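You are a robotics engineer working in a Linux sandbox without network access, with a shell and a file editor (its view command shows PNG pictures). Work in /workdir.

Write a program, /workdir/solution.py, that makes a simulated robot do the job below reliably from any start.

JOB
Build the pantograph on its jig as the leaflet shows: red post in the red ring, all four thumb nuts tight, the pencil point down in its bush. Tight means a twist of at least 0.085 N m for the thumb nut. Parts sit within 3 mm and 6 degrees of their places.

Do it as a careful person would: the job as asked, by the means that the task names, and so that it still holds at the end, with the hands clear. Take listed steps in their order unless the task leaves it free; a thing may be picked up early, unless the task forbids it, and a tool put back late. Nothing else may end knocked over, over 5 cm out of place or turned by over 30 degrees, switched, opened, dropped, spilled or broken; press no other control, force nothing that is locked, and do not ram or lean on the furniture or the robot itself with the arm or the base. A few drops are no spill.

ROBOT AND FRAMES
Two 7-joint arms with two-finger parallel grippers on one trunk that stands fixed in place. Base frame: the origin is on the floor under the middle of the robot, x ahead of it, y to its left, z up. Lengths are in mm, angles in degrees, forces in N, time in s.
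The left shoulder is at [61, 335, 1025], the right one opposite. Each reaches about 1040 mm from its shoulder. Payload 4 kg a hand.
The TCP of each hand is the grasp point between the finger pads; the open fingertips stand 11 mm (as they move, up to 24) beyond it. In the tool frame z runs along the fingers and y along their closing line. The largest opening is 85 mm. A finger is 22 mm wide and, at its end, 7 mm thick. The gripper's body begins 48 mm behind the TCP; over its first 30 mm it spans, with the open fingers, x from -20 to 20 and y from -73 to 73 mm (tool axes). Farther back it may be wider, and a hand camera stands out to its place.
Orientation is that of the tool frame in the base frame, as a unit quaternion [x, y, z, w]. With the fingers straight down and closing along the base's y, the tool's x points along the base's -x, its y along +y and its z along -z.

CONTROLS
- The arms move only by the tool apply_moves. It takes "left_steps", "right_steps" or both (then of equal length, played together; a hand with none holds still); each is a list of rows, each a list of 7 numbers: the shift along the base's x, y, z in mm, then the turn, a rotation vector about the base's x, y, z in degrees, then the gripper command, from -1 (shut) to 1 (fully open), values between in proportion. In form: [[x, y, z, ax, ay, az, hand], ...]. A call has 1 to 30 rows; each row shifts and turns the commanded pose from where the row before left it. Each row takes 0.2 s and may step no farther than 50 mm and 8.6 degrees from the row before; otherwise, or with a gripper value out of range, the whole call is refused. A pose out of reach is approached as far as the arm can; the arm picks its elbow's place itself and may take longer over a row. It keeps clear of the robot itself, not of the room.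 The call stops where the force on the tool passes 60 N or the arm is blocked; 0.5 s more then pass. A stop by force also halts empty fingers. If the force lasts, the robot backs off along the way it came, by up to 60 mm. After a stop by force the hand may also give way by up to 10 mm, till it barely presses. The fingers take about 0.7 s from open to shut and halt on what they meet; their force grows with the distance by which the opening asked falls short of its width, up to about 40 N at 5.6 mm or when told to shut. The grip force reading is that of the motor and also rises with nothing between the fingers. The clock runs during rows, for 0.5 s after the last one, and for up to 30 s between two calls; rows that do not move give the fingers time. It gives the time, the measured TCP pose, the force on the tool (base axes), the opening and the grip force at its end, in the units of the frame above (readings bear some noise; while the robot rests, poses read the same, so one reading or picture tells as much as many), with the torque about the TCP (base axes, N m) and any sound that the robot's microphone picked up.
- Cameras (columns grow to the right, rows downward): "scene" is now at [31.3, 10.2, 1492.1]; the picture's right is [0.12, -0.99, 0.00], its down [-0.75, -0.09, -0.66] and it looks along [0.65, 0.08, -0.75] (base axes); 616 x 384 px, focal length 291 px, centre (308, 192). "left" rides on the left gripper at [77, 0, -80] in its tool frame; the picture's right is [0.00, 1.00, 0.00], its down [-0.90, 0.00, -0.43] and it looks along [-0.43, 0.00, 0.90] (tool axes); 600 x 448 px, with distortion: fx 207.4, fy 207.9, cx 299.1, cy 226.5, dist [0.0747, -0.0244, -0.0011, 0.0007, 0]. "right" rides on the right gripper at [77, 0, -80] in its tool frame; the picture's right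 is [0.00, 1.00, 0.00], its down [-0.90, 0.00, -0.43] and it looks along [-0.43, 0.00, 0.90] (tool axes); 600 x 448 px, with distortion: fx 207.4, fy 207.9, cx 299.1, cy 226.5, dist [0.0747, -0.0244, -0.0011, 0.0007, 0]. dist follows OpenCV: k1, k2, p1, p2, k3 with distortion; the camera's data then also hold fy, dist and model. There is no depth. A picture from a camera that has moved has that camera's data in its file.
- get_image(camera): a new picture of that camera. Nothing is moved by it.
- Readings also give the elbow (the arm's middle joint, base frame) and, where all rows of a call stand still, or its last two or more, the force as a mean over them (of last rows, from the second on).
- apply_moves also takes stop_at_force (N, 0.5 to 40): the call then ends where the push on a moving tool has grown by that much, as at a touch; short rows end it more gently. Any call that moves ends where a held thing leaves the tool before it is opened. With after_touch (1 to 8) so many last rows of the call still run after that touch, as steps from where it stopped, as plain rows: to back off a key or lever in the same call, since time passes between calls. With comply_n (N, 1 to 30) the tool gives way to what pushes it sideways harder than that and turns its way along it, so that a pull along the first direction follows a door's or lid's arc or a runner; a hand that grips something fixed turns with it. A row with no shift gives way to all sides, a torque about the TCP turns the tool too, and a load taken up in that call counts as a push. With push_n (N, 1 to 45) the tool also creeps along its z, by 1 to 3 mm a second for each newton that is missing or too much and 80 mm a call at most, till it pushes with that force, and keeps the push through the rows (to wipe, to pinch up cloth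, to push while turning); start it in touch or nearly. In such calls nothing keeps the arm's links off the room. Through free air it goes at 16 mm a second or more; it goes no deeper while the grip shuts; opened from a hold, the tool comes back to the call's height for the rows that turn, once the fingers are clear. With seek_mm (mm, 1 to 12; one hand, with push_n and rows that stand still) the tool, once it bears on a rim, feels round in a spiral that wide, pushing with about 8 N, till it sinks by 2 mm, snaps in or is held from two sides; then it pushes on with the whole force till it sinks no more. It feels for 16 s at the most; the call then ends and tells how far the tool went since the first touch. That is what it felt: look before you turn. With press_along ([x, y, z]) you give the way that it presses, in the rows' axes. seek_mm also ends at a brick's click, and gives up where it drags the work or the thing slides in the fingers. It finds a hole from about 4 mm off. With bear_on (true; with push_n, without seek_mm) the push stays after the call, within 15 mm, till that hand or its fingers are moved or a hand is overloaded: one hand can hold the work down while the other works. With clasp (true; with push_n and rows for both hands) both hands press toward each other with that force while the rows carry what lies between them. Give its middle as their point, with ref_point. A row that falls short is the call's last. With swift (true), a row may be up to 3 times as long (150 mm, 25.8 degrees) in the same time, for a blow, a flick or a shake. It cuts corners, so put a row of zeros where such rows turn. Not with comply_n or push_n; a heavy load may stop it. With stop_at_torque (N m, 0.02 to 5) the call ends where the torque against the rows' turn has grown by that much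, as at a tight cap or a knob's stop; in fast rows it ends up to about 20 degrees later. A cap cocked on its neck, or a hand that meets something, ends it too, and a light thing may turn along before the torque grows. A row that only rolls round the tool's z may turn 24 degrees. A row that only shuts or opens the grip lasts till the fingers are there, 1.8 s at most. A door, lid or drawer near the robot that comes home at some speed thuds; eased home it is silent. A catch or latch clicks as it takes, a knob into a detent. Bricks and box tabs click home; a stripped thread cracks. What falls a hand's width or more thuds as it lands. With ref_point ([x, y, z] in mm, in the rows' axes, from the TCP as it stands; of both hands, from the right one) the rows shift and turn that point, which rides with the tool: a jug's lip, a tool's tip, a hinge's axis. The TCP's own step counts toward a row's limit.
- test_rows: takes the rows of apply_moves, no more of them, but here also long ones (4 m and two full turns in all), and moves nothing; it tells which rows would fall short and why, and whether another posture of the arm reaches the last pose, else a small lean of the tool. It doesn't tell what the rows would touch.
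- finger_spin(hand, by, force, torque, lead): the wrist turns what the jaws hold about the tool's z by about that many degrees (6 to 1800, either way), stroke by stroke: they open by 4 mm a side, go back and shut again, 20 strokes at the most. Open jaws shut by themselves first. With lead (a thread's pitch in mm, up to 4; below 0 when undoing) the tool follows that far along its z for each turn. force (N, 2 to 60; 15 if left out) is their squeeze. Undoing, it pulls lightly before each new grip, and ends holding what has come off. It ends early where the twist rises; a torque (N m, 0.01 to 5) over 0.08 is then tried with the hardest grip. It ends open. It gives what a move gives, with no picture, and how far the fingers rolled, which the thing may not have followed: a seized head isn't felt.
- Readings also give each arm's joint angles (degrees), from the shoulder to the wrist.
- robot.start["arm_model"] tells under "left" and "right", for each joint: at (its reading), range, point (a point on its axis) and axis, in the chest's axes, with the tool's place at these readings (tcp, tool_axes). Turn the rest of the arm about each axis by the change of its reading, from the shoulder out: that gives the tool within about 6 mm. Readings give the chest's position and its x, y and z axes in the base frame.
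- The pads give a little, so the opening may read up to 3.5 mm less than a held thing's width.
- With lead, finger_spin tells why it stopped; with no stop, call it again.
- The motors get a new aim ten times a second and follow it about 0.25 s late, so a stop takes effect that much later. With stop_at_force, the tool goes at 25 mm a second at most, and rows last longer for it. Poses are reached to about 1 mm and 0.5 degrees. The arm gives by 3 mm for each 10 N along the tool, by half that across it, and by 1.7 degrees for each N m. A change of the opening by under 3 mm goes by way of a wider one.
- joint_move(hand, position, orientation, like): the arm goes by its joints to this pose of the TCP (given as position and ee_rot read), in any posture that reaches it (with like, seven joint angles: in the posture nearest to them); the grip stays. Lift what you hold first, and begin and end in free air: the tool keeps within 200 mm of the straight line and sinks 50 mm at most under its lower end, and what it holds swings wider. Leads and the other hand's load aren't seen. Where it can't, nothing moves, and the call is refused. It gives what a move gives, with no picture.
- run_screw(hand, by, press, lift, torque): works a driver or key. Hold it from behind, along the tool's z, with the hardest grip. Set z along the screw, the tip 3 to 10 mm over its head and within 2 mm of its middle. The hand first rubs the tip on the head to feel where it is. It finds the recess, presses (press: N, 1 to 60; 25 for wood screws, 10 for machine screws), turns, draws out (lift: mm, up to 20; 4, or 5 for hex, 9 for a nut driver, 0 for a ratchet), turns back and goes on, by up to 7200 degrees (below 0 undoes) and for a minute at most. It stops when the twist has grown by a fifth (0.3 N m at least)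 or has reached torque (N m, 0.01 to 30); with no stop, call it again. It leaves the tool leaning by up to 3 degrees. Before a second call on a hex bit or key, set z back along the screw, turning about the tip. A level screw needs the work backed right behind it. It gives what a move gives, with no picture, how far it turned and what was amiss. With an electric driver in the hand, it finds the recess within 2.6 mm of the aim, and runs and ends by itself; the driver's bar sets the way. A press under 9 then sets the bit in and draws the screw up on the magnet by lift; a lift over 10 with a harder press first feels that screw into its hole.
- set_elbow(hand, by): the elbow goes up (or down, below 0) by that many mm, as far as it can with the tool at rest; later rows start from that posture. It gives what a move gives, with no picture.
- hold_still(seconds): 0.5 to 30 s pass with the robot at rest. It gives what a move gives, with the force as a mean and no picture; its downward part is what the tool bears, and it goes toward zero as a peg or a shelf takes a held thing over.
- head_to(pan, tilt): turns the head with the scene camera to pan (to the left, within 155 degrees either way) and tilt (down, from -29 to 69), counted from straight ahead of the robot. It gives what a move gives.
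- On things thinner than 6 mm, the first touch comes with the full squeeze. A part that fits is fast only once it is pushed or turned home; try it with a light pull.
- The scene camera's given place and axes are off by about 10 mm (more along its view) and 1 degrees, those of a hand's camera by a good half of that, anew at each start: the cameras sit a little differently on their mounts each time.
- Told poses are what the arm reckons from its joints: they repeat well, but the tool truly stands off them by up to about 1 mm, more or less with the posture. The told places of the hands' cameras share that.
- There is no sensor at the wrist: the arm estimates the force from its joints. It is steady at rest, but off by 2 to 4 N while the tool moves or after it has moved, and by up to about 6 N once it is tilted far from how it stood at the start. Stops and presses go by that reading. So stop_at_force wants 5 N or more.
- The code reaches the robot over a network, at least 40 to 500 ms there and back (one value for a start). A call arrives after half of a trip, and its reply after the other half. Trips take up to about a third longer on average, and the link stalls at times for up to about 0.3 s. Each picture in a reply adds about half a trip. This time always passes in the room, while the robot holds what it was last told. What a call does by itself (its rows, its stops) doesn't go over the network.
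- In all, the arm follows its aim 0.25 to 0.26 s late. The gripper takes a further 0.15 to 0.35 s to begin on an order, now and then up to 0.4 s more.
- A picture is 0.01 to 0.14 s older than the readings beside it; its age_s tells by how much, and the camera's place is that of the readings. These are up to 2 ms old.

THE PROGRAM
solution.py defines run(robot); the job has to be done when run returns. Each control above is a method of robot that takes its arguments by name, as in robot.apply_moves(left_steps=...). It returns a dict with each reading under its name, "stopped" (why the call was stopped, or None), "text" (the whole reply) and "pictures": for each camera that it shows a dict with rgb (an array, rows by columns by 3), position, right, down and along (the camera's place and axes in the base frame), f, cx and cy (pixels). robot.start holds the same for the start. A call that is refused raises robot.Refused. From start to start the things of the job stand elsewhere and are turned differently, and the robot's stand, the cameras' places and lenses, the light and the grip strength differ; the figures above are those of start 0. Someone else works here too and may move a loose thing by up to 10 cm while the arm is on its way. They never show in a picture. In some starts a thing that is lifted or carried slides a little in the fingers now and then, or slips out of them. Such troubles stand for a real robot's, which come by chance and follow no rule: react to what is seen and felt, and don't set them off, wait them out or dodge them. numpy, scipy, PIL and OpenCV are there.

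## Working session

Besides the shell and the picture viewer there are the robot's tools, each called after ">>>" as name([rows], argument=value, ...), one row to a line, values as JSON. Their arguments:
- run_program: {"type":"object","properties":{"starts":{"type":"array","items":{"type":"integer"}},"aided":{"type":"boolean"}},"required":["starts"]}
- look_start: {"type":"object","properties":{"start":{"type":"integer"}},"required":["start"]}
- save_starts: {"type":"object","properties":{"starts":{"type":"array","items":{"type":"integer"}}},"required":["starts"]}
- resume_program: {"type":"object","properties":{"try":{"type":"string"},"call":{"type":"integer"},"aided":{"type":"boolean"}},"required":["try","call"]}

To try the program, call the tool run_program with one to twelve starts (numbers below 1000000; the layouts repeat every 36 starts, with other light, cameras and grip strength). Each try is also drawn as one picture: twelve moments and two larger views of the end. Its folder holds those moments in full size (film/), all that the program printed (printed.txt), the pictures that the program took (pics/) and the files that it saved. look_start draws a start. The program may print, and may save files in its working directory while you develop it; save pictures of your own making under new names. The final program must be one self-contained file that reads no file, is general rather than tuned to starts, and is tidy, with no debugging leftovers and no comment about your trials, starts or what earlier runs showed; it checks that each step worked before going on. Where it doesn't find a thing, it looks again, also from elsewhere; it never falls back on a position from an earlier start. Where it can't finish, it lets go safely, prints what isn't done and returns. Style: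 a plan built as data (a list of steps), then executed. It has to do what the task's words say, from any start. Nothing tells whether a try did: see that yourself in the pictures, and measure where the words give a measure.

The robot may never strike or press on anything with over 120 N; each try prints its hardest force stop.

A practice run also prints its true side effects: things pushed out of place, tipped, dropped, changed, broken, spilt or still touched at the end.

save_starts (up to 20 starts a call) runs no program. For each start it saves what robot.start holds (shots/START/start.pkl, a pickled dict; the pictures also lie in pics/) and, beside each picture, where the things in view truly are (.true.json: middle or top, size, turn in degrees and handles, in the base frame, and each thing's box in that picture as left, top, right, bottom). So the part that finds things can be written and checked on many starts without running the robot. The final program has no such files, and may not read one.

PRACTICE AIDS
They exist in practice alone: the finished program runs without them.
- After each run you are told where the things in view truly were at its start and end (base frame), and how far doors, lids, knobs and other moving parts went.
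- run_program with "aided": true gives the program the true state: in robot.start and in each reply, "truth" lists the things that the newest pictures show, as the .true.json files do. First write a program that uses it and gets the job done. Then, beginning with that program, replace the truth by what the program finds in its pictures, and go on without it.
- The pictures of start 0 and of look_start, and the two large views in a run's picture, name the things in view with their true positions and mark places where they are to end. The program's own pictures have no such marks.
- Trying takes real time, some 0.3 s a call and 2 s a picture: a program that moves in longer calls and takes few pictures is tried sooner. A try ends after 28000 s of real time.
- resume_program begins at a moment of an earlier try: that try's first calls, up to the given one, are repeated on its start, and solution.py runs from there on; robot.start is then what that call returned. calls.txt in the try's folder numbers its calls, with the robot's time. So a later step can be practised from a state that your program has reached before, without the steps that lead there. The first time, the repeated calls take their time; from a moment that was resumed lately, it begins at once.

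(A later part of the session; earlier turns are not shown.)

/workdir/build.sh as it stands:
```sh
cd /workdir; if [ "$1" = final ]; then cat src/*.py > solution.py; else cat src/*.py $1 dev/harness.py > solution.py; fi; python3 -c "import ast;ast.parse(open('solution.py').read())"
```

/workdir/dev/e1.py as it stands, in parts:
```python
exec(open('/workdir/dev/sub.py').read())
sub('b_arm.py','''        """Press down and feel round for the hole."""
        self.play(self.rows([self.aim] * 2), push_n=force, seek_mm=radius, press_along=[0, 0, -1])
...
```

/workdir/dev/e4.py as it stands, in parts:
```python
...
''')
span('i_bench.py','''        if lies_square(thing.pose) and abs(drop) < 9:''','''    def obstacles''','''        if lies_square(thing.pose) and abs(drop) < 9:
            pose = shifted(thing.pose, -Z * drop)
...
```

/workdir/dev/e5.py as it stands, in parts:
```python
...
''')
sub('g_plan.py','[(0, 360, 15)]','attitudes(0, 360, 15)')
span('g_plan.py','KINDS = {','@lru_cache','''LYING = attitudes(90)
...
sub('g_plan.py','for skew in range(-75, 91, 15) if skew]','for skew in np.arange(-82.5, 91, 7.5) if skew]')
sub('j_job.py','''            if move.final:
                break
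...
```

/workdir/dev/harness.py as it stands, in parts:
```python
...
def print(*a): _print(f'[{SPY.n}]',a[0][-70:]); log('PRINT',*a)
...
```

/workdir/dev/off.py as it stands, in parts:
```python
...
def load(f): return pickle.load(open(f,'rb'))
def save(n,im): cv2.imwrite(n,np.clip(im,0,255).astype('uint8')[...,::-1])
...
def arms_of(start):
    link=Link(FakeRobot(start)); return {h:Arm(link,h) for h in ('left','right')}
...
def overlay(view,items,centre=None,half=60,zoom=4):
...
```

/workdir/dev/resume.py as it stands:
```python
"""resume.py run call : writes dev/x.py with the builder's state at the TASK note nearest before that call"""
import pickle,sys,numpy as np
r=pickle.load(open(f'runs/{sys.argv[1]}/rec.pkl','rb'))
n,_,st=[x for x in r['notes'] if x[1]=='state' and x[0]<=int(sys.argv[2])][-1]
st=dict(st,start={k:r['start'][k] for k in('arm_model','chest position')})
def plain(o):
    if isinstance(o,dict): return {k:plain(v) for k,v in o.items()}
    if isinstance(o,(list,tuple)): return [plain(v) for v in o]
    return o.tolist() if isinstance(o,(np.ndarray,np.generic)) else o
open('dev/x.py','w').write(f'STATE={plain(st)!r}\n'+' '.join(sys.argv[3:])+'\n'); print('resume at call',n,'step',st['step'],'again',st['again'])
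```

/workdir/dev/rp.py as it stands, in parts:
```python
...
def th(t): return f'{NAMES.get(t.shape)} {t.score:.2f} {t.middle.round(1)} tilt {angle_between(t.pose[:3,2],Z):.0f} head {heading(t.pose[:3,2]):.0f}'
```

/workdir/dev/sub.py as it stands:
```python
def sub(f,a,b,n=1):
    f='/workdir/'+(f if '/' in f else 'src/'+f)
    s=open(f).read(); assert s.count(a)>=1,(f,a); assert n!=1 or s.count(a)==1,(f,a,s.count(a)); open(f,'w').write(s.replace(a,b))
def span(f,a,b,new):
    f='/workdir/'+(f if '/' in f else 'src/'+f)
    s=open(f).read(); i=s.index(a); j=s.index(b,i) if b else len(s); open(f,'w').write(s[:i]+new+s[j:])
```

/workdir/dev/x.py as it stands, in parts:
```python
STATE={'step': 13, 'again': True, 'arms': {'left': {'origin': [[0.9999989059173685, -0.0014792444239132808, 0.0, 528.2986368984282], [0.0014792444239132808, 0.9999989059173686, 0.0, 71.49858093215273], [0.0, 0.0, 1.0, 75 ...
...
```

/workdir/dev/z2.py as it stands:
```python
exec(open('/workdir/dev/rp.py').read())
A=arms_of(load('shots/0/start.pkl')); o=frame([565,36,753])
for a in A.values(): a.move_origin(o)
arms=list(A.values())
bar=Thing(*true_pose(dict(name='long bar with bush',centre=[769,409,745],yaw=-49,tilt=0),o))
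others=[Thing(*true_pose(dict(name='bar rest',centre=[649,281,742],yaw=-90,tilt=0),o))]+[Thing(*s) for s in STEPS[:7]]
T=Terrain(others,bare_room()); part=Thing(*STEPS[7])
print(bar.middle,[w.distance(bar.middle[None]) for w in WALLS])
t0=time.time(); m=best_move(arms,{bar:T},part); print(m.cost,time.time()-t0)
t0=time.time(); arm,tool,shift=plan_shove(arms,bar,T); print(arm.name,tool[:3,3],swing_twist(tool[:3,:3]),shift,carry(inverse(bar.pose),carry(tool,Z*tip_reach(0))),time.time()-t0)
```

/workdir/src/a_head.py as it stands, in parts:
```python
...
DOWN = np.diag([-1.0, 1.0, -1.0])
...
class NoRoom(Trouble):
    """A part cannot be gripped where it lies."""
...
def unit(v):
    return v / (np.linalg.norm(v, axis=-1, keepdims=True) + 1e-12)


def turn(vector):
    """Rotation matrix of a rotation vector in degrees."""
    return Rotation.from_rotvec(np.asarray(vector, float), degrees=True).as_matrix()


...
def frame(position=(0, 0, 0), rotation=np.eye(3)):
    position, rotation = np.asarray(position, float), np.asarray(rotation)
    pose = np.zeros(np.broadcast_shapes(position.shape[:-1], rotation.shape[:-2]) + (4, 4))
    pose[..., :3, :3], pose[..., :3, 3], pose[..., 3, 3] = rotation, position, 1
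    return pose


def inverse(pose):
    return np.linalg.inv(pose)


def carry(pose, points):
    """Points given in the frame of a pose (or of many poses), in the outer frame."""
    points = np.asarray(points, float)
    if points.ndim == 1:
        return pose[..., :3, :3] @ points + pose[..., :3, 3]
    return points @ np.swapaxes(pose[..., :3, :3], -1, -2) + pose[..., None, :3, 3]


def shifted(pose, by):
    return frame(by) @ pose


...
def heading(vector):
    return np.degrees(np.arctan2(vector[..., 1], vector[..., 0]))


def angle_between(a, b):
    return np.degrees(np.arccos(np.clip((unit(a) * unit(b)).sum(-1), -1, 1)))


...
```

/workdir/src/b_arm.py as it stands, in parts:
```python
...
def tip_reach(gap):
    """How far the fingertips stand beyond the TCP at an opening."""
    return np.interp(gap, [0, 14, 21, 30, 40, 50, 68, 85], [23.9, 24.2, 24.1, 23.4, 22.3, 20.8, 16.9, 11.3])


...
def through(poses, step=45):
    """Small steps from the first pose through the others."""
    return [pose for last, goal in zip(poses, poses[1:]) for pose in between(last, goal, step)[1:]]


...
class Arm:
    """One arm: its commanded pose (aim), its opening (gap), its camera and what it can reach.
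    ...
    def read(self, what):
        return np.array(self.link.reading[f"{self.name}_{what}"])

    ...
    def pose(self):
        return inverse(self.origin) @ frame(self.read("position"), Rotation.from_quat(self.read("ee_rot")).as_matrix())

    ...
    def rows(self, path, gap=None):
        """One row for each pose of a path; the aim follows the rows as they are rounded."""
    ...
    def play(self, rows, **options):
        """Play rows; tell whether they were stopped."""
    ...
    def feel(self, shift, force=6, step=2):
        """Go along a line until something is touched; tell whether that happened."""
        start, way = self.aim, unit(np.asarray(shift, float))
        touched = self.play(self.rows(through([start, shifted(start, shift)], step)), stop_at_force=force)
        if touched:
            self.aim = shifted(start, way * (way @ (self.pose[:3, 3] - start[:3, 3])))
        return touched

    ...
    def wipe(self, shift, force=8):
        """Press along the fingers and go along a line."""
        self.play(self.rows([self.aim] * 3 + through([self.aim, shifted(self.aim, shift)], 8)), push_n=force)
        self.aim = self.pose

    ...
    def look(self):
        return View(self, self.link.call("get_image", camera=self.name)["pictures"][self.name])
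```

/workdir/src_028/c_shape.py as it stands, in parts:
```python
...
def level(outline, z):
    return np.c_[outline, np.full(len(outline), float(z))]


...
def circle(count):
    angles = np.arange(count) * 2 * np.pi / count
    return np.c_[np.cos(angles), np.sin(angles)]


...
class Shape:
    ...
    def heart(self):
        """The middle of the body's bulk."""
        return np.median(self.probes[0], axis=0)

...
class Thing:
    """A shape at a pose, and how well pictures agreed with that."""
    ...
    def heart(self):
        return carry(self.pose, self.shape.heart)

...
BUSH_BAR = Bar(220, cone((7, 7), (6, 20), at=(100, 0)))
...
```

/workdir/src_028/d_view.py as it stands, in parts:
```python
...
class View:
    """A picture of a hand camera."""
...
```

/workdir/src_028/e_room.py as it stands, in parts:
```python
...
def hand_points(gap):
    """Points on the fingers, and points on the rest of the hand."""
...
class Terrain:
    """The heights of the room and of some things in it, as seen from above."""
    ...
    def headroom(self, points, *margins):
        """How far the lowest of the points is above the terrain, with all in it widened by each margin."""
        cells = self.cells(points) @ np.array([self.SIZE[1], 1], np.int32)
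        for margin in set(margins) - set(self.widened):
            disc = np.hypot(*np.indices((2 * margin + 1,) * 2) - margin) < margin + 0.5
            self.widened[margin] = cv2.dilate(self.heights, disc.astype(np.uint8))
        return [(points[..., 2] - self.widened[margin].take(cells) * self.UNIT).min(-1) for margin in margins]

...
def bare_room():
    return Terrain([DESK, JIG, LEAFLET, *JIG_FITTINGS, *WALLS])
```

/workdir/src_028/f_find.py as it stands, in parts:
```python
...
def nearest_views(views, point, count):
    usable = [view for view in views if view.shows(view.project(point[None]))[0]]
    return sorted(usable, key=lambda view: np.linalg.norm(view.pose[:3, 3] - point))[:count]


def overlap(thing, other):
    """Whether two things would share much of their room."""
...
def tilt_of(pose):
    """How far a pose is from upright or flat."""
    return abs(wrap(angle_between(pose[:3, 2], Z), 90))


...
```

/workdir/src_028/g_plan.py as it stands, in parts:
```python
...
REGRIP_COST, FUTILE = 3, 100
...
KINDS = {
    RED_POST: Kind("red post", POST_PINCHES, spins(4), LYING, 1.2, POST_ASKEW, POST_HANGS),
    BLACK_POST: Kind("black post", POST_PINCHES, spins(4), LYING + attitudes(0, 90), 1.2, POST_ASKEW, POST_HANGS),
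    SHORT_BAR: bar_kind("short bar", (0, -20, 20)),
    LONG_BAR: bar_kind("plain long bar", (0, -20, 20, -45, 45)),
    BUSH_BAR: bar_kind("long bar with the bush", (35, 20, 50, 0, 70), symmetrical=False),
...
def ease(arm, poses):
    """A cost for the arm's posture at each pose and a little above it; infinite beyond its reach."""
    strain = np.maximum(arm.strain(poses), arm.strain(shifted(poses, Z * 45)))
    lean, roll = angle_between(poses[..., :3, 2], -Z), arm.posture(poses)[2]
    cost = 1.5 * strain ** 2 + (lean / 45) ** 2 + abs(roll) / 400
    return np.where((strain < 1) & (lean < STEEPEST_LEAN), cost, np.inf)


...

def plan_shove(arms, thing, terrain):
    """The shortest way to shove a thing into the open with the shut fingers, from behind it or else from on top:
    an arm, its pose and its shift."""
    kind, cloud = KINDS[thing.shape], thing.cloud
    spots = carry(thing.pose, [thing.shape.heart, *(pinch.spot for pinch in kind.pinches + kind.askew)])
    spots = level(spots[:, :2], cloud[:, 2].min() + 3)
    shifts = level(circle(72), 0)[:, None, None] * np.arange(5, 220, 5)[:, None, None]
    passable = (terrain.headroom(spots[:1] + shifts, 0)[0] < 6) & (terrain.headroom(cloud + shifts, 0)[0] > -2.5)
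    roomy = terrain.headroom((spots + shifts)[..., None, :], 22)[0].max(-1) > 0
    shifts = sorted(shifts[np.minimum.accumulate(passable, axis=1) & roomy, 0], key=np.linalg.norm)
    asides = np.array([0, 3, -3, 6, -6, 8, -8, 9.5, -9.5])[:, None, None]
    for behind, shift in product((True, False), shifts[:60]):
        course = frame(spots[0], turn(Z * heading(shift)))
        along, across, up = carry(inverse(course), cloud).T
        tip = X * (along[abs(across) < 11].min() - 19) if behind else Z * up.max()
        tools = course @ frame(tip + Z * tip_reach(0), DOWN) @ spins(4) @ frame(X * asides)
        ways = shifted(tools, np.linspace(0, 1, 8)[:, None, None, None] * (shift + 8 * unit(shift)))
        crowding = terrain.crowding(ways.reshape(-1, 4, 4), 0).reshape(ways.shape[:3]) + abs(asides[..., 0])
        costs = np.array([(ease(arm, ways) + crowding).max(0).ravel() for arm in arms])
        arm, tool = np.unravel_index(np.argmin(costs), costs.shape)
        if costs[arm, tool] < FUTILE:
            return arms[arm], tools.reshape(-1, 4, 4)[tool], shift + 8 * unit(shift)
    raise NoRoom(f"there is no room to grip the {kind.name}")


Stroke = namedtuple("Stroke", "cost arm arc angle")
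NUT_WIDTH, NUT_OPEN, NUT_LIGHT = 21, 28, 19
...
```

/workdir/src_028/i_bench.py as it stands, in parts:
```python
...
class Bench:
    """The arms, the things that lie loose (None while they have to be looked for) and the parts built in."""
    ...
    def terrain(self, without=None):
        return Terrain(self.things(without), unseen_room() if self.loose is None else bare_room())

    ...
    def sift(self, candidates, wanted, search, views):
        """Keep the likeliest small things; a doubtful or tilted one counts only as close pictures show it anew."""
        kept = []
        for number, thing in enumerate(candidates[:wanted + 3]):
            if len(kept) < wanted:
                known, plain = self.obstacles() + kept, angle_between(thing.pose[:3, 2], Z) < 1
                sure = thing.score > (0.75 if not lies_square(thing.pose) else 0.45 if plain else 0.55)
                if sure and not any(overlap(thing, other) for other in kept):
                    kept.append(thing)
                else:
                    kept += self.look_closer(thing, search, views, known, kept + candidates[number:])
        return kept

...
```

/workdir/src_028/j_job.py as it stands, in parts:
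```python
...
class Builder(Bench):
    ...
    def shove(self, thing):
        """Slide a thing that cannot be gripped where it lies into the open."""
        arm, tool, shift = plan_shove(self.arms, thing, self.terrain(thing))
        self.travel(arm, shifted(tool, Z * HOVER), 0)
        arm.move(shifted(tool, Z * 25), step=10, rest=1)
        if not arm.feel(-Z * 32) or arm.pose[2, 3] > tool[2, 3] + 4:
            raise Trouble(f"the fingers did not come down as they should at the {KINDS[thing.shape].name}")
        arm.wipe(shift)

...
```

```bash
cd /workdir; python3 - <<'EOF'
import sys; sys.path.insert(0,'dev')
from sub import *
span('g_plan.py','def plan_shove(','Stroke = namedtuple','''def ways_out(thing, terrain):
    """Level shifts that slide a thing to where both the fingers and the hand above them have room, shortest first."""
    kind, cloud = KINDS[thing.shape], thing.cloud
    spots = carry(thing.pose, [thing.shape.heart, *(pinch.spot for pinch in kind.pinches + kind.askew)])
    shifts = level(circle(72), 0)[:, None, None] * np.arange(5, 220, 5)[:, None, None]
    places = (level(spots[:, :2], cloud[:, 2].min() + 3) + shifts)[..., None, :]
    passable = (terrain.headroom(places[:, :, 0], 0)[0] < 6) & (terrain.headroom(cloud + shifts, 0)[0] > -2.5)
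    roomy = np.minimum(terrain.headroom(places, 22)[0], terrain.headroom(places + level(circle(24) * 100, 110), 0)[0])
    return sorted(shifts[np.minimum.accumulate(passable, axis=1) & (roomy.max(-1) > 0), 0], key=np.linalg.norm)


def rakes():
    """Poses of the hand with its shut fingers standing at the origin, upright or leaning along x, and their costs."""
    lean, spin, aside = np.transpose(list(product((0, 12, 24, 36), range(0, 360, 90), (0, 3, -3, 6, -6, 9, -9))))
    poses = frame(rotation=turn(Y * lean[:, None]) @ DOWN @ turn(Z * spin[:, None])) @ frame(-Z * tip_reach(0))
    poses = shifted(poses, Y * aside[:, None] - Z * carry(poses, hand_points(0)[0])[..., 2:].min(1))
    return poses, abs(aside) + lean / 24


def plan_shove(arms, thing, terrain):
    """The shortest way to shove a thing into the open with the shut fingers, from behind it or else from on top:
    an arm, its pose and its shift."""
    (poses, extra), heart = rakes(), [*thing.heart[:2], thing.cloud[:, 2].min() + 3]
    hand = carry(poses, np.vstack(hand_points(0)))
    for behind, shift in product((True, False), ways_out(thing, terrain)[:60]):
        course = frame(heart, turn(Z * heading(shift)))
        cloud = carry(inverse(course), thing.cloud)
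        cloud = cloud[(abs(cloud[:, 1]) < 15) & (behind | (abs(cloud[:, 0]) < 15))]
        front = np.where(hand[..., 2] < cloud[:, 2].max() + 2, hand[..., 0], -np.inf).max(1)[:, None]
        tools = course @ shifted(poses, X * (cloud[:, 0].min() - 5 - front) if behind else Z * cloud[:, 2].max())
        shift = shift + 8 * unit(shift)
        ways = shifted(tools, np.linspace(0, 1, 8)[:, None, None] * shift)
        crowding = terrain.crowding(ways.reshape(-1, 4, 4), 0).reshape(ways.shape[:2]) + extra
        costs = np.array([(ease(arm, ways) + crowding).max(0) for arm in arms])
        arm, tool = np.unravel_index(np.argmin(costs), costs.shape)
        if costs[arm, tool] < FUTILE:
            return arms[arm], tools[tool], shift
    raise NoRoom(f"there is no room to grip the {KINDS[thing.shape].name}")


''')
sub('b_arm.py','''        """Press along the fingers and go along a line."""
        self.play(self.rows([self.aim] * 3 + through([self.aim, shifted(self.aim, shift)], 8)), push_n=force)
''','''        """Press down and go along a line."""
        path = [self.aim] * 3 + through([self.aim, shifted(self.aim, shift)], 8)
        self.play(self.rows(path), push_n=force, press_along=[0, 0, -1])
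''')
EOF
python3 dev/z2.py; grep -n "plan_shove" dev/*.py | head
```

```text
[204. 373.  -8.] [array([54.45]), array([535.28])]
inf 8.082108497619629
left [228.38 374.92  11.31] (array([ 12.  , -20.78,   0.  ]), np.float64(30.000000000000004)) [-45.9 -26.5   0. ] [16.41 29.2   7.47] 0.23219084739685059
dev/y20.py:13:    try: a,tool,sh=plan_shove(arms,t,T); out=(a.name,tool[:3,3],swing_twist(tool[:3,:3])[1].round(),sh); t2=Thing(S,shifted(P,sh))
dev/z2.py:10:t0=time.time(); arm,tool,shift=plan_shove(arms,bar,T); print(arm.name,tool[:3,3],swing_twist(tool[:3,:3]),shift,carry(inverse(bar.pose),carry(tool,Z*tip_reach(0))),time.time()-t0)
```

```bash
cd /workdir; cp dev/x.py dev/x_old.py; echo "" > dev/x.py; bash build.sh dev/x.py; wc -l solution.py
```

```text
1898 solution.py
```

>>> run_program(starts=[126])

```text
start 126: the program ran to its end; ended at 1243 s after 523 calls; force stops 0; side effects: none; picture: runs/031_start126/film.png
truly, at the start (base frame, mm): black post middle [530.0, -82.0, 758.0], turned 96.0 degrees; black post middle [550.0, -313.0, 758.0], turned -3.0 degrees; black post middle [618.0, -299.0, 758.0], turned 30.0 degrees; red tracer post middle [686.0, -280.0, 742.0], turned -42.0 degrees; plain long bar middle [649.0, 304.0, 752.0], turned 180.0 degrees; short bar middle [649.0, 258.0, 752.0], turned 180.0 degrees; short bar middle [649.0, 212.0, 752.0], turned 180.0 degrees; long bar with bush middle [694.0, 441.0, 745.0], turned -45.0 degrees; short yellow pencil middle [776.0, -219.0, 782.0], turned -96.0 degrees; thumb nut middle [581.0, -172.0, 761.0], turned -96.0 degrees; thumb nut middle [631.0, -177.0, 761.0], turned -96.0 degrees; thumb nut middle [681.0, -182.0, 761.0], turned -96.0 degrees; thumb nut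 middle [730.0, -187.0, 761.0], turned -96.0 degrees; fittings board middle [678.0, -207.0, 748.0], turned -96.0 degrees; bar rest middle [649.0, 281.0, 742.0], turned -90.0 degrees; leaflet middle [884.0, 71.0, 868.0], turned -90.0 degrees
truly, at the end (base frame, mm): black post middle [734.0, 36.0, 762.0], turned 87.0 degrees; black post middle [649.0, -17.0, 762.0], turned -3.0 degrees; plain long bar middle [649.0, 89.0, 766.0], turned 148.0 degrees; short bar middle [607.0, 9.0, 766.0], turned 148.0 degrees; short bar middle [606.0, 63.0, 772.0], turned -148.0 degrees; long bar with bush middle [649.0, -17.0, 779.0], turned -148.0 degrees; short yellow pencil middle [564.0, -69.0, 795.0], turned -76.0 degrees; thumb nut middle [649.0, 89.0, 782.0], turned -66.0 degrees; thumb nut middle [649.0, -17.0, 782.0], turned -86.0 degrees; thumb nut middle [564.0, 36.0, 782.0], turned -84.0 degrees; thumb nut middle [734.0, 36.0, 782.0], turned -81.0 degrees; bar rest middle [649.0, 281.0, 742.0], turned -90.0 degrees; fittings board middle [678.0, -207.0, 748.0], turned -96.0 degrees
[523] The pantograph is built.
```

```bash
cd /workdir; grep -n "TASK 7" -B2 runs/031_start126/log.txt | cut -c1-120; n=$(grep "TASK 7" -B8 runs/031_start126/log.txt | grep '^  #' | tail -1 | awk '{print substr($1,2)}'); python3 dev/resume.py 031_start126 $n "STATE.update(loose=None,surveys=1,busy='left'); SKIP=range(8,14)"
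cat >> dev/x.py <<'EOF'
for _a in STATE['arms'].values(): del _a['aim']
_sv0=Bench.know_table
def know_table(b):
    if not hasattr(b,'fresh'):
        b.fresh=1
        for a in b.arms: a.aim=a.pose; a.gap=85.
    _sv0(b)
Bench.know_table=know_table
_wipe=Arm.wipe
def wipe(a,*x,**k):
    a.look(); _wipe(a,*x,**k); a.look()
Arm.wipe=wipe
EOF
bash build.sh dev/x.py; sed -n '193,204p' runs/030_start126/calls.txt
```

```text
246-  #179 pic left
247-OFFSET SHORT_BAR True fit 0.95 [-0.15  0.41  0.25 -0.24  0.07  0.01]
248:TASK 7 lay a short bar on the red post and the left post 
resume at call 179 step 7 again False
193 379.4 s apply_moves
194 379.5 s get_image
195 388.1 s apply_moves
196 388.1 s get_image
197 391.4 s apply_moves
198 391.5 s get_image
199 392.3 s apply_moves
200 393.5 s apply_moves
201 396.7 s apply_moves
202 396.8 s get_image
203 399.6 s apply_moves
204 399.6 s get_image
```

>>> resume_program(try="030_start126", call=201)

```text
start 126: the program ran to its end; ended at 479 s after 39 calls; force stops 0; side effects: none; picture: runs/032_start126/film.png
truly, at the start (base frame, mm): black post middle [530.0, -82.0, 758.0], turned 96.0 degrees; black post middle [550.0, -313.0, 758.0], turned -3.0 degrees; black post middle [618.0, -299.0, 758.0], turned 30.0 degrees; red tracer post middle [686.0, -280.0, 742.0], turned -42.0 degrees; plain long bar middle [649.0, 304.0, 752.0], turned 180.0 degrees; short bar middle [649.0, 258.0, 752.0], turned 180.0 degrees; short bar middle [649.0, 212.0, 752.0], turned 180.0 degrees; long bar with bush middle [694.0, 441.0, 745.0], turned -45.0 degrees; short yellow pencil middle [776.0, -219.0, 782.0], turned -96.0 degrees; thumb nut middle [581.0, -172.0, 761.0], turned -96.0 degrees; thumb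 nut middle [631.0, -177.0, 761.0], turned -96.0 degrees; thumb nut middle [681.0, -182.0, 761.0], turned -96.0 degrees; thumb nut middle [730.0, -187.0, 761.0], turned -96.0 degrees; fittings board middle [678.0, -207.0, 748.0], turned -96.0 degrees; bar rest middle [649.0, 281.0, 742.0], turned -90.0 degrees; leaflet middle [884.0, 71.0, 868.0], turned -90.0 degrees
truly, at the end (base frame, mm): black post middle [649.0, 89.0, 762.0], turned 0.0 degrees; plain long bar middle [649.0, 89.0, 766.0], turned 148.0 degrees; short bar middle [606.0, 10.0, 766.0], turned 148.0 degrees; short bar middle [606.0, 62.0, 772.0], turned -148.0 degrees; long bar with bush middle [758.0, 402.0, 745.0], turned -45.0 degrees; short yellow pencil middle [776.0, -219.0, 782.0], turned -96.0 degrees; thumb nut middle [581.0, -172.0, 761.0], turned -96.0 degrees; thumb nut middle [631.0, -177.0, 761.0], turned -96.0 degrees; thumb nut middle [681.0, -182.0, 761.0], turned -96.0 degrees; thumb nut middle [730.0, -187.0, 761.0], turned -96.0 degrees; bar rest middle [649.0, 281.0, 742.0], turned -90.0 degrees; fittings board middle [678.0, -207.0, 748.0], turned -96.0 degrees
[39] The pantograph is built.
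```

```bash
cd /workdir; n=$(grep "TASK 8" -B8 runs/031_start126/log.txt | grep '^  #' | tail -1 | awk '{print substr($1,2)}'); tail -n +3 dev/x.py > /tmp/tail.py; python3 dev/resume.py 031_start126 $n "STATE.update(loose=None,surveys=1,busy='left'); SKIP=range(9,14)"; cat /tmp/tail.py >> dev/x.py; bash build.sh dev/x.py
```

```text
resume at call 195 step 8 again False
```

>>> resume_program(try="030_start126", call=201)

```text
start 126: the program ran to its end; ended at 916 s after 241 calls; force stops 0; side effects: none; picture: runs/033_start126/film.png
truly, at the start (base frame, mm): black post middle [530.0, -82.0, 758.0], turned 96.0 degrees; black post middle [550.0, -313.0, 758.0], turned -3.0 degrees; black post middle [618.0, -299.0, 758.0], turned 30.0 degrees; red tracer post middle [686.0, -280.0, 742.0], turned -42.0 degrees; plain long bar middle [649.0, 304.0, 752.0], turned 180.0 degrees; short bar middle [649.0, 258.0, 752.0], turned 180.0 degrees; short bar middle [649.0, 212.0, 752.0], turned 180.0 degrees; long bar with bush middle [694.0, 441.0, 745.0], turned -45.0 degrees; short yellow pencil middle [776.0, -219.0, 782.0], turned -96.0 degrees; thumb nut middle [581.0, -172.0, 761.0], turned -96.0 degrees; thumb nut middle [631.0, -177.0, 761.0], turned -96.0 degrees; thumb nut middle [681.0, -182.0, 761.0], turned -96.0 degrees; thumb nut middle [730.0, -187.0, 761.0], turned -96.0 degrees; fittings board middle [678.0, -207.0, 748.0], turned -96.0 degrees; bar rest middle [649.0, 281.0, 742.0], turned -90.0 degrees; leaflet middle [884.0, 71.0, 868.0], turned -90.0 degrees
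truly, at the end (base frame, mm): plain long bar middle [649.0, 89.0, 766.0], turned 148.0 degrees; short bar middle [606.0, 10.0, 766.0], turned 148.0 degrees; short bar middle [607.0, 62.0, 772.0], turned -147.0 degrees; long bar with bush middle [730.0, 376.0, 745.0], turned -47.0 degrees; short yellow pencil middle [776.0, -219.0, 782.0], turned -96.0 degrees; thumb nut middle [581.0, -172.0, 761.0], turned -96.0 degrees; thumb nut middle [631.0, -177.0, 761.0], turned -96.0 degrees; thumb nut middle [681.0, -182.0, 761.0], turned -96.0 degrees; bar rest middle [649.0, 281.0, 742.0], turned -90.0 degrees; fittings board middle [678.0, -207.0, 748.0], turned -96.0 degrees
[25] ingers did not come down as they should at the long bar with the bush.
[53] d the right post: there is no room to grip the long bar with the bush.
[83] ingers did not come down as they should at the long bar with the bush.
[110] ost and the right post: no loose long bar with the bush is to be seen.
[140] ingers did not come down as they should at the long bar with the bush.
[171] ingers did not come down as they should at the long bar with the bush.
[204] ingers did not come down as they should at the long bar with the bush.
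[238] post: the long bar with the bush had to be shoved into the open first.
[241] ne: lay the long bar with the bush on the far post and the right post.
```

```bash
cd /workdir; grep -E "DRAG|SEEN (BUSH|LONG)|felt|PRINT" runs/033_start126/log.txt | cut -c1-150; grep -A9 DRAG runs/033_start126/log.txt | head -12 | cut -c1-220;  grep -A12 DRAG runs/033_start126/log.txt | tail -13 | cut -c1-220
```

```text
  SEEN BUSH_BAR 0.96 [194.8 366.3  -8. ] tilt 0
DRAG BUSH_BAR 0.96 [194.8 366.3  -8. ] tilt 0
   felt False [214.03 372.75   4.31]
PRINT Trying to lay the long bar with the bush on the far post and the right post: the fingers did not come down as they should at the long bar with t
  SEEN BUSH_BAR 0.95 [194.5 365.6  -7.1] tilt 0
DRAG BUSH_BAR 0.95 [194.5 365.6  -7.1] tilt 0
PRINT Trying to lay the long bar with the bush on the far post and the right post: there is no room to grip the long bar with the bush.
  SEEN BUSH_BAR 0.96 [194.9 366.2  -8. ] tilt 0
DRAG BUSH_BAR 0.96 [194.9 366.2  -8. ] tilt 0
   felt False [214.5  370.77   4.29]
PRINT Trying to lay the long bar with the bush on the far post and the right post: the fingers did not come down as they should at the long bar with t
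  SEEN LONG_BAR 0.98 [194.9 366.4 -15. ] tilt 0
PRINT Trying to lay the long bar with the bush on the far post and the right post: no loose long bar with the bush is to be seen.
  SEEN BUSH_BAR 0.94 [195.  366.1  -8. ] tilt 0
DRAG BUSH_BAR 0.94 [195.  366.1  -8. ] tilt 0
   felt False [214.69 370.7    4.33]
PRINT Trying to lay the long bar with the bush on the far post and the right post: the fingers did not come down as they should at the long bar with t
  SEEN BUSH_BAR 0.97 [194.8 366.5  -8. ] tilt 0
DRAG BUSH_BAR 0.97 [194.8 366.5  -8. ] tilt 0
   felt False [226.07 367.44   4.28]
PRINT Trying to lay the long bar with the bush on the far post and the right post: the fingers did not come down as they should at the long bar with t
  SEEN BUSH_BAR 0.94 [194.8 366.5  -8. ] tilt 0
DRAG BUSH_BAR 0.94 [194.8 366.5  -8. ] tilt 0
   felt False [226.05 367.48   4.33]
PRINT Trying to lay the long bar with the bush on the far post and the right post: the fingers did not come down as they should at the long bar with t
  SEEN BUSH_BAR 0.96 [194.8 366.3  -8. ] tilt 0
DRAG BUSH_BAR 0.96 [194.8 366.3  -8. ] tilt 0
   felt True [214.43 370.89   8.2 ]
PRINT Trying to lay the long bar with the bush on the far post and the right post: the long bar with the bush had to be shoved into the open first.
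PRINT Not done: lay the long bar with the bush on the far post and the right post.
DRAG BUSH_BAR 0.96 [194.8 366.3  -8. ] tilt 0
  #22 apply r t456.2 T77 [399.5, -399.6, 1000.0] sw 0.0 -0.3 tw -119.7 F [0.2, 0.7, -0.6] Tz -0.08 w 84.7 0.1 j7 66.6
  #23 apply l t460.2 T81 [776.5, 410.1, 808.7] sw 18.8 -15.4 tw 50.4 F [0.1, 0.3, -3.6] Tz 0.05 w 0.0 17.7 j7 107.5
  #24 apply l t461.3 T82 [777.2, 409.9, 789.1] sw 18.8 -15.4 tw 50.4 F [1.3, 0.6, -1.9] Tz -0.05 w 0.0 18.2 j7 106.4
  #25 apply l t465.1 T85 [776.8, 410.1, 761.3] sw 18.9 -15.5 tw 50.4 F [-3.0, 2.5, 3.6] Tz -0.09 w 0.0 17.9 j7 104.7
   felt False [214.03 372.75   4.31]
PRINT Trying to lay the long bar with the bush on the far post and the right post: the fingers did not come down as they should at the long bar with the bush.
  #26 apply l t466.7 T87 [776.5, 410.1, 761.7] sw 18.8 -15.4 tw 50.4 F [-0.5, 2.5, -1.1] Tz -0.07 w 6.0 0.0 j7 104.8
  #27 apply l t468.2 T88 [776.9, 410.0, 802.5] sw 18.8 -15.4 tw 50.4 F [-0.3, 2.6, -2.7] Tz 0.00 w 6.0 0.0 j7 107.2
TASK 8 lay the long bar with the bush on the far post and the right post AGAIN
--
DRAG BUSH_BAR 0.95 [194.5 365.6  -7.1] tilt 0
DRAG BUSH_BAR 0.96 [194.8 366.3  -8. ] tilt 0
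  #232 apply r t896.5 T626 [400.1, -400.0, 1000.1] sw 0.0 -0.0 tw -119.7 F [0.3, 1.1, -0.8] Tz -0.19 w 84.7 0.1 j7 69.3
  #233 apply l t900.5 T630 [777.4, 408.1, 809.1] sw 17.2 -16.6 tw 45.6 F [0.2, 1.1, -3.0] Tz -0.20 w 0.0 18.1 j7 119.1
  #234 apply l t901.7 T631 [776.8, 408.3, 789.4] sw 17.1 -16.8 tw 45.1 F [1.0, 0.6, -1.6] Tz -0.10 w 0.0 17.4 j7 118.5
  #235 apply l t905.9 T634 [777.4, 408.1, 761.2] sw 17.0 -16.7 tw 45.1 F [-2.9, 1.2, -1.6] Tz -0.01 w 0.0 17.8 j7 117.1 stopped in row 16 (left hand): FORCE;  now lies on the row's line, as far along as t
   felt True [214.43 370.89   8.2 ]
  #236 pic left
  #237 apply l t908.4 T639 [752.3, 382.3, 761.6] sw 17.6 -17.9 tw 45.2 F [6.1, 5.7, 6.3] Tz -0.02 w 0.0 18.1 j7 110.9
  #238 pic left
PRINT Trying to lay the long bar with the bush on the far post and the right post: the long bar with the bush had to be shoved into the open first.
  #239 apply l t910.0 T641 [752.4, 382.1, 762.0] sw 17.6 -17.9 tw 45.2 F [1.5, -0.2, -3.1] Tz -0.07 w 6.0 0.0 j7 110.8
  #240 apply l t911.6 T643 [746.9, 378.5, 795.5] sw 17.2 -17.1 tw 45.2 F [0.5, 1.6, -2.2] Tz 0.02 w 6.0 0.0 j7 112.8
  #241 apply l t915.9 T646 [394.1, 395.3, 988.4] sw -1.0 -0.3 tw 119.9 F [1.6, 0.4, -3.3] Tz 0.01 w 84.7 0.1 j7 74.1
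```

```bash
cd /workdir; cat > dev/z4.py <<'EOF'
exec(open('/workdir/dev/rp.py').read())
r=load('runs/033_start126/rec.pkl'); G=globals()
st=[n for n in r['notes'] if n[1]=='state'][0][2]
A=arms_of(load('shots/0/start.pkl'))
for h,a in A.items():
    for k,v in st['arms'][h].items(): setattr(a,k,np.array(v))
arms=list(A.values())
for n,k,d in [n for n in r['notes'] if n[1]=='survey'][:2]:
    things=[Thing(G[s],p,q) for s,p,q in d['things']]; built=[Thing(G[s],p) for s,p in d['built']]
    print(n,*[th(t) for t in things],sep='\n  ')
    bar=[t for t in things if t.shape is BUSH_BAR][0]; T=Terrain([t for t in things+built if t is not bar],bare_room())
    print(angle_between(bar.pose[:3,2],Z),bar.cloud[:,2].min(),len(ways_out(bar,T)))
    try: print(plan_shove(arms,bar,T)[2])
    except Trouble as e: print(e)
EOF
time python3 dev/z4.py
```

```text
21
  BOARD 0.76 [ 114.2 -243.2   -8. ] tilt 0 head -101
  BUSH_BAR 0.96 [194.8 366.3  -8. ] tilt 0 head 165
  REST 0.67 [ 85.7 248.7 -10.9] tilt 0 head 92
  NUT 0.85 [ 116.9 -217.9    8. ] tilt 0 head -57
  NUT 0.75 [ 166.6 -222.8    8. ] tilt 0 head -97
  NUT 0.73 [  67.1 -212.7    8. ] tilt 0 head -145
  NUT 0.68 [  17.3 -207.5    8. ] tilt 0 head -81
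  PENCIL 0.89 [ 212.7 -254.7   29.6] tilt 4 head -132
0.0002872970520205866 -17.99207661974133 135
[-27.64 -32.94   0.  ]
53
  BOARD 0.72 [ 114.3 -243.    -8. ] tilt 0 head -68
  BUSH_BAR 0.95 [194.5 365.6  -7.1] tilt 0 head 141
  REST 0.66 [ 85.5 248.6 -10.9] tilt 0 head 20
  NUT 0.81 [ 117.  -217.9    8. ] tilt 0 head -5
  NUT 0.79 [ 166.6 -223.1    8. ] tilt 0 head -54
  NUT 0.78 [  17.4 -207.6    8. ] tilt 0 head -92
  NUT 0.76 [  67.3 -212.7    8. ] tilt 0 head 172
  PENCIL 0.91 [239.5 295.6  23.6] tilt 37 head 163
0.00032173222560113324 -17.08343367970702 0
there is no room to grip the long bar with the bush
real	0m1.819s
user	0m2.202s
sys	0m0.256s
```

```bash
cd /workdir; cat >> dev/z4.py <<'EOF'
pen=things[-1]; out=[]
for n,(k,kw,L) in enumerate(r['rec'],1):
    if 'left_position' in L: A['left'].link.reading=L
    elif k=='get_image' and 28<n<54:
        h=kw['camera']; p=dict(L['pictures'][h]); p['rgb']=cv2.imread(f'runs/033_start126/p{n:04d}_{h}.png')[...,::-1].copy(); v=View(A[h],p); v.n=n; out.append(v)
vs=nearest_views(out,pen.heart,5); print([v.n for v in vs])
save('z.png',np.hstack([overlay(v,[(pen.shape,pen.pose)],pen.middle,70,3) for v in vs]))
EOF
python3 dev/z4.py | tail -1
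```

```text
[39, 29]
```

View /workdir/z.png

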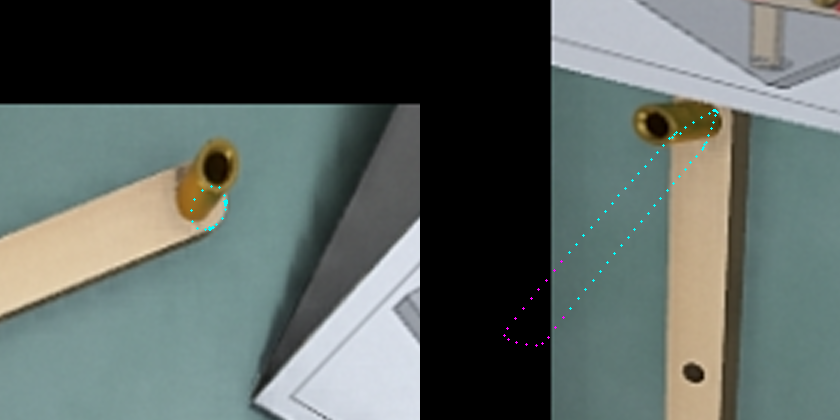

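```bash
cd /workdir; python3 - <<'EOF'
import sys; sys.path.insert(0,'dev')
from sub import *
sub('j_job.py','arm.feel(-Z * 32)','arm.feel(-Z * 42)')
sub('i_bench.py','''                if sure and not any(overlap(thing, other) for other in kept):''','''                if sure and tilt_of(thing.pose) < 15 and not any(overlap(thing, other) for other in kept):''')
EOF
cat >> dev/x.py <<'EOF'
ATTEMPTS=4
_ps=plan_shove; N=[0]
def plan_shove(*a):
    global product
    N[0]+=1; p=product
    if N[0]==1: product=lambda *x: p((False,),*x[1:]) if x[0]==(True,False) else p(*x)
    try: return _ps(*a)
    finally: product=p
EOF
bash build.sh dev/x.py
```

```text
(no output)
```

>>> resume_program(try="030_start126", call=201)

```text
start 126: the program ran to its end; ended at 631 s after 116 calls; force stops 0; side effects: none; picture: runs/034_start126/film.png
truly, at the start (base frame, mm): black post middle [530.0, -82.0, 758.0], turned 96.0 degrees; black post middle [550.0, -313.0, 758.0], turned -3.0 degrees; black post middle [618.0, -299.0, 758.0], turned 30.0 degrees; red tracer post middle [686.0, -280.0, 742.0], turned -42.0 degrees; plain long bar middle [649.0, 304.0, 752.0], turned 180.0 degrees; short bar middle [649.0, 258.0, 752.0], turned 180.0 degrees; short bar middle [649.0, 212.0, 752.0], turned 180.0 degrees; long bar with bush middle [694.0, 441.0, 745.0], turned -45.0 degrees; short yellow pencil middle [776.0, -219.0, 782.0], turned -96.0 degrees; thumb nut middle [581.0, -172.0, 761.0], turned -96.0 degrees; thumb nut middle [631.0, -177.0, 761.0], turned -96.0 degrees; thumb nut middle [681.0, -182.0, 761.0], turned -96.0 degrees; thumb nut middle [730.0, -187.0, 761.0], turned -96.0 degrees; fittings board middle [678.0, -207.0, 748.0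], turned -96.0 degrees; bar rest middle [649.0, 281.0, 742.0], turned -90.0 degrees; leaflet middle [884.0, 71.0, 868.0], turned -90.0 degrees
truly, at the end (base frame, mm): black post middle [734.0, 36.0, 762.0], turned 90.0 degrees; black post middle [649.0, 89.0, 762.0], turned 0.0 degrees; black post middle [649.0, -17.0, 762.0], turned 0.0 degrees; red tracer post middle [565.0, 36.0, 762.0], turned -180.0 degrees; plain long bar middle [649.0, 89.0, 766.0], turned 148.0 degrees; short bar middle [607.0, 10.0, 766.0], turned 148.0 degrees; short bar middle [607.0, 62.0, 772.0], turned -147.0 degrees; long bar with bush middle [649.0, -17.0, 779.0], turned -148.0 degrees; short yellow pencil middle [776.0, -219.0, 782.0], turned -96.0 degrees; thumb nut middle [581.0, -172.0, 761.0], turned -96.0 degrees; thumb nut middle [631.0, -177.0, 761.0], turned -96.0 degrees; thumb nut middle [681.0, -182.0, 761.0], turned -96.0 degrees; thumb nut middle [730.0, -187.0, 761.0], turned -96.0 degrees; bar rest middle [649.0, 281.0, 742.0], turned -90.0 degrees; fittings board middle [678.0, -207.0, 748.0], turned -96.0 degrees
[28] post: the long bar with the bush had to be shoved into the open first.
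[70] post: the long bar with the bush had to be shoved into the open first.
[116] The pantograph is built.
```

```bash
cd /workdir; grep -E "DRAG|SEEN (BUSH|LONG|PENC)|CLOSER|PICK|PUT|OFFSET" runs/034_start126/log.txt | cut -c1-170; grep -A9 DRAG runs/034_start126/log.txt | grep -v DRAG | cut -c1-150
```

```text
  SEEN BUSH_BAR 0.96 [194.8 366.3  -8. ] tilt 0
  SEEN PENCIL 0.89 [ 212.9 -254.6   28.9] tilt 4
DRAG BUSH_BAR 0.96 [194.8 366.3  -8. ] tilt 0
OFFSET BUSH_BAR False fit 0.23 None
CLOSER PENCIL 0.91 [242.8 300.4  22.2] tilt 37
  SEEN BUSH_BAR 0.95 [197.7 367.1  -8. ] tilt 0
  SEEN PENCIL 0.87 [ 212.1 -254.6   30.5] tilt 4
DRAG BUSH_BAR 0.95 [197.7 367.1  -8. ] tilt 0
OFFSET BUSH_BAR False fit 0.25 None
  SEEN BUSH_BAR 0.94 [165.9 342.6  -8. ] tilt 0
  SEEN PENCIL 0.93 [ 212.5 -254.7   29.8] tilt 3
PICK BUSH_BAR 0.94 [165.9 342.6  -8. ] tilt 0 left cost 1.2 w20 final True tool [186.37 320.63   7.12] -> [ 59.36 -68.9   41.11] lean 0>0
PUT BUSH_BAR 0.94 [166.6 341.5  -8. ] tilt 0 left cost 1.2 w20 final True tool [187.02 319.55   7.14] -> [ 59.36 -68.9   41.11] lean 0>0
OFFSET BUSH_BAR True fit 0.94 [-0.34 -0.17  0.99 -0.9  -0.09  0.12]
  #22 apply r t447.1 T69 [399.8, -400.0, 1000.2] sw 0.0 -0.0 tw -119.9 F [0.2, 1.1, -0.3] Tz -0.10 w 84.7 0.1 j7 66.3
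  #23 apply l t450.9 T73 [761.4, 391.8, 811.3] sw 8.4 -8.4 tw 45.4 F [-1.4, 0.9, -4.5] Tz 0.00 w 0.0 17.3 j7 123.8
  #24 apply l t452.1 T74 [761.2, 392.5, 791.8] sw 8.4 -8.4 tw 45.4 F [-1.1, 0.9, -3.7] Tz -0.07 w 0.0 18.2 j7 123.2
  #25 apply l t456.1 T78 [761.5, 393.0, 766.4] sw 8.3 -8.3 tw 45.4 F [0.7, 0.3, -1.4] Tz -0.00 w 0.0 17.9 j7 122.5 stopped in row 17 (left hand): FORC
   felt True [198.59 354.96  13.4 ]
  #26 pic left
  #27 apply l t458.5 T82 [735.0, 365.4, 760.6] sw 8.7 -9.2 tw 45.6 F [4.3, 4.4, 3.5] Tz -0.00 w 0.0 17.6 j7 116.5
  #28 pic left
PRINT Trying to lay the long bar with the bush on the far post and the right post: the long bar with the bush had to be shoved into the open first.
--
  #65 apply l t533.1 T166 [788.4, 406.1, 809.6] sw 10.0 -21.6 tw 25.1 F [1.7, 2.0, -3.2] Tz -0.03 w 0.0 15.4 j7 128.4
  #66 apply l t534.5 T167 [787.9, 406.3, 789.4] sw 10.2 -21.6 tw 25.3 F [0.5, 0.4, -1.4] Tz 0.01 w 0.0 16.0 j7 127.0
  #67 apply l t538.7 T171 [787.9, 406.7, 761.1] sw 10.2 -21.6 tw 25.3 F [0.2, 0.4, -0.7] Tz 0.02 w 0.0 15.7 j7 125.3 stopped in row 18 (left hand): FO
   felt True [225.38 368.83   8.1 ]
  #68 pic left
  #69 apply l t541.1 T175 [752.2, 389.3, 761.1] sw 10.5 -23.1 tw 25.5 F [7.2, 4.9, 8.6] Tz 0.01 w 0.0 14.9 j7 115.3
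  #70 pic left
PRINT Trying to lay the long bar with the bush on the far post and the right post: the long bar with the bush had to be shoved into the open first.
  #71 apply l t543.1 T178 [751.7, 389.0, 761.5] sw 10.6 -23.1 tw 25.3 F [0.4, 1.3, -2.0] Tz 0.10 w 6.0 0.7 j7 115.2
```

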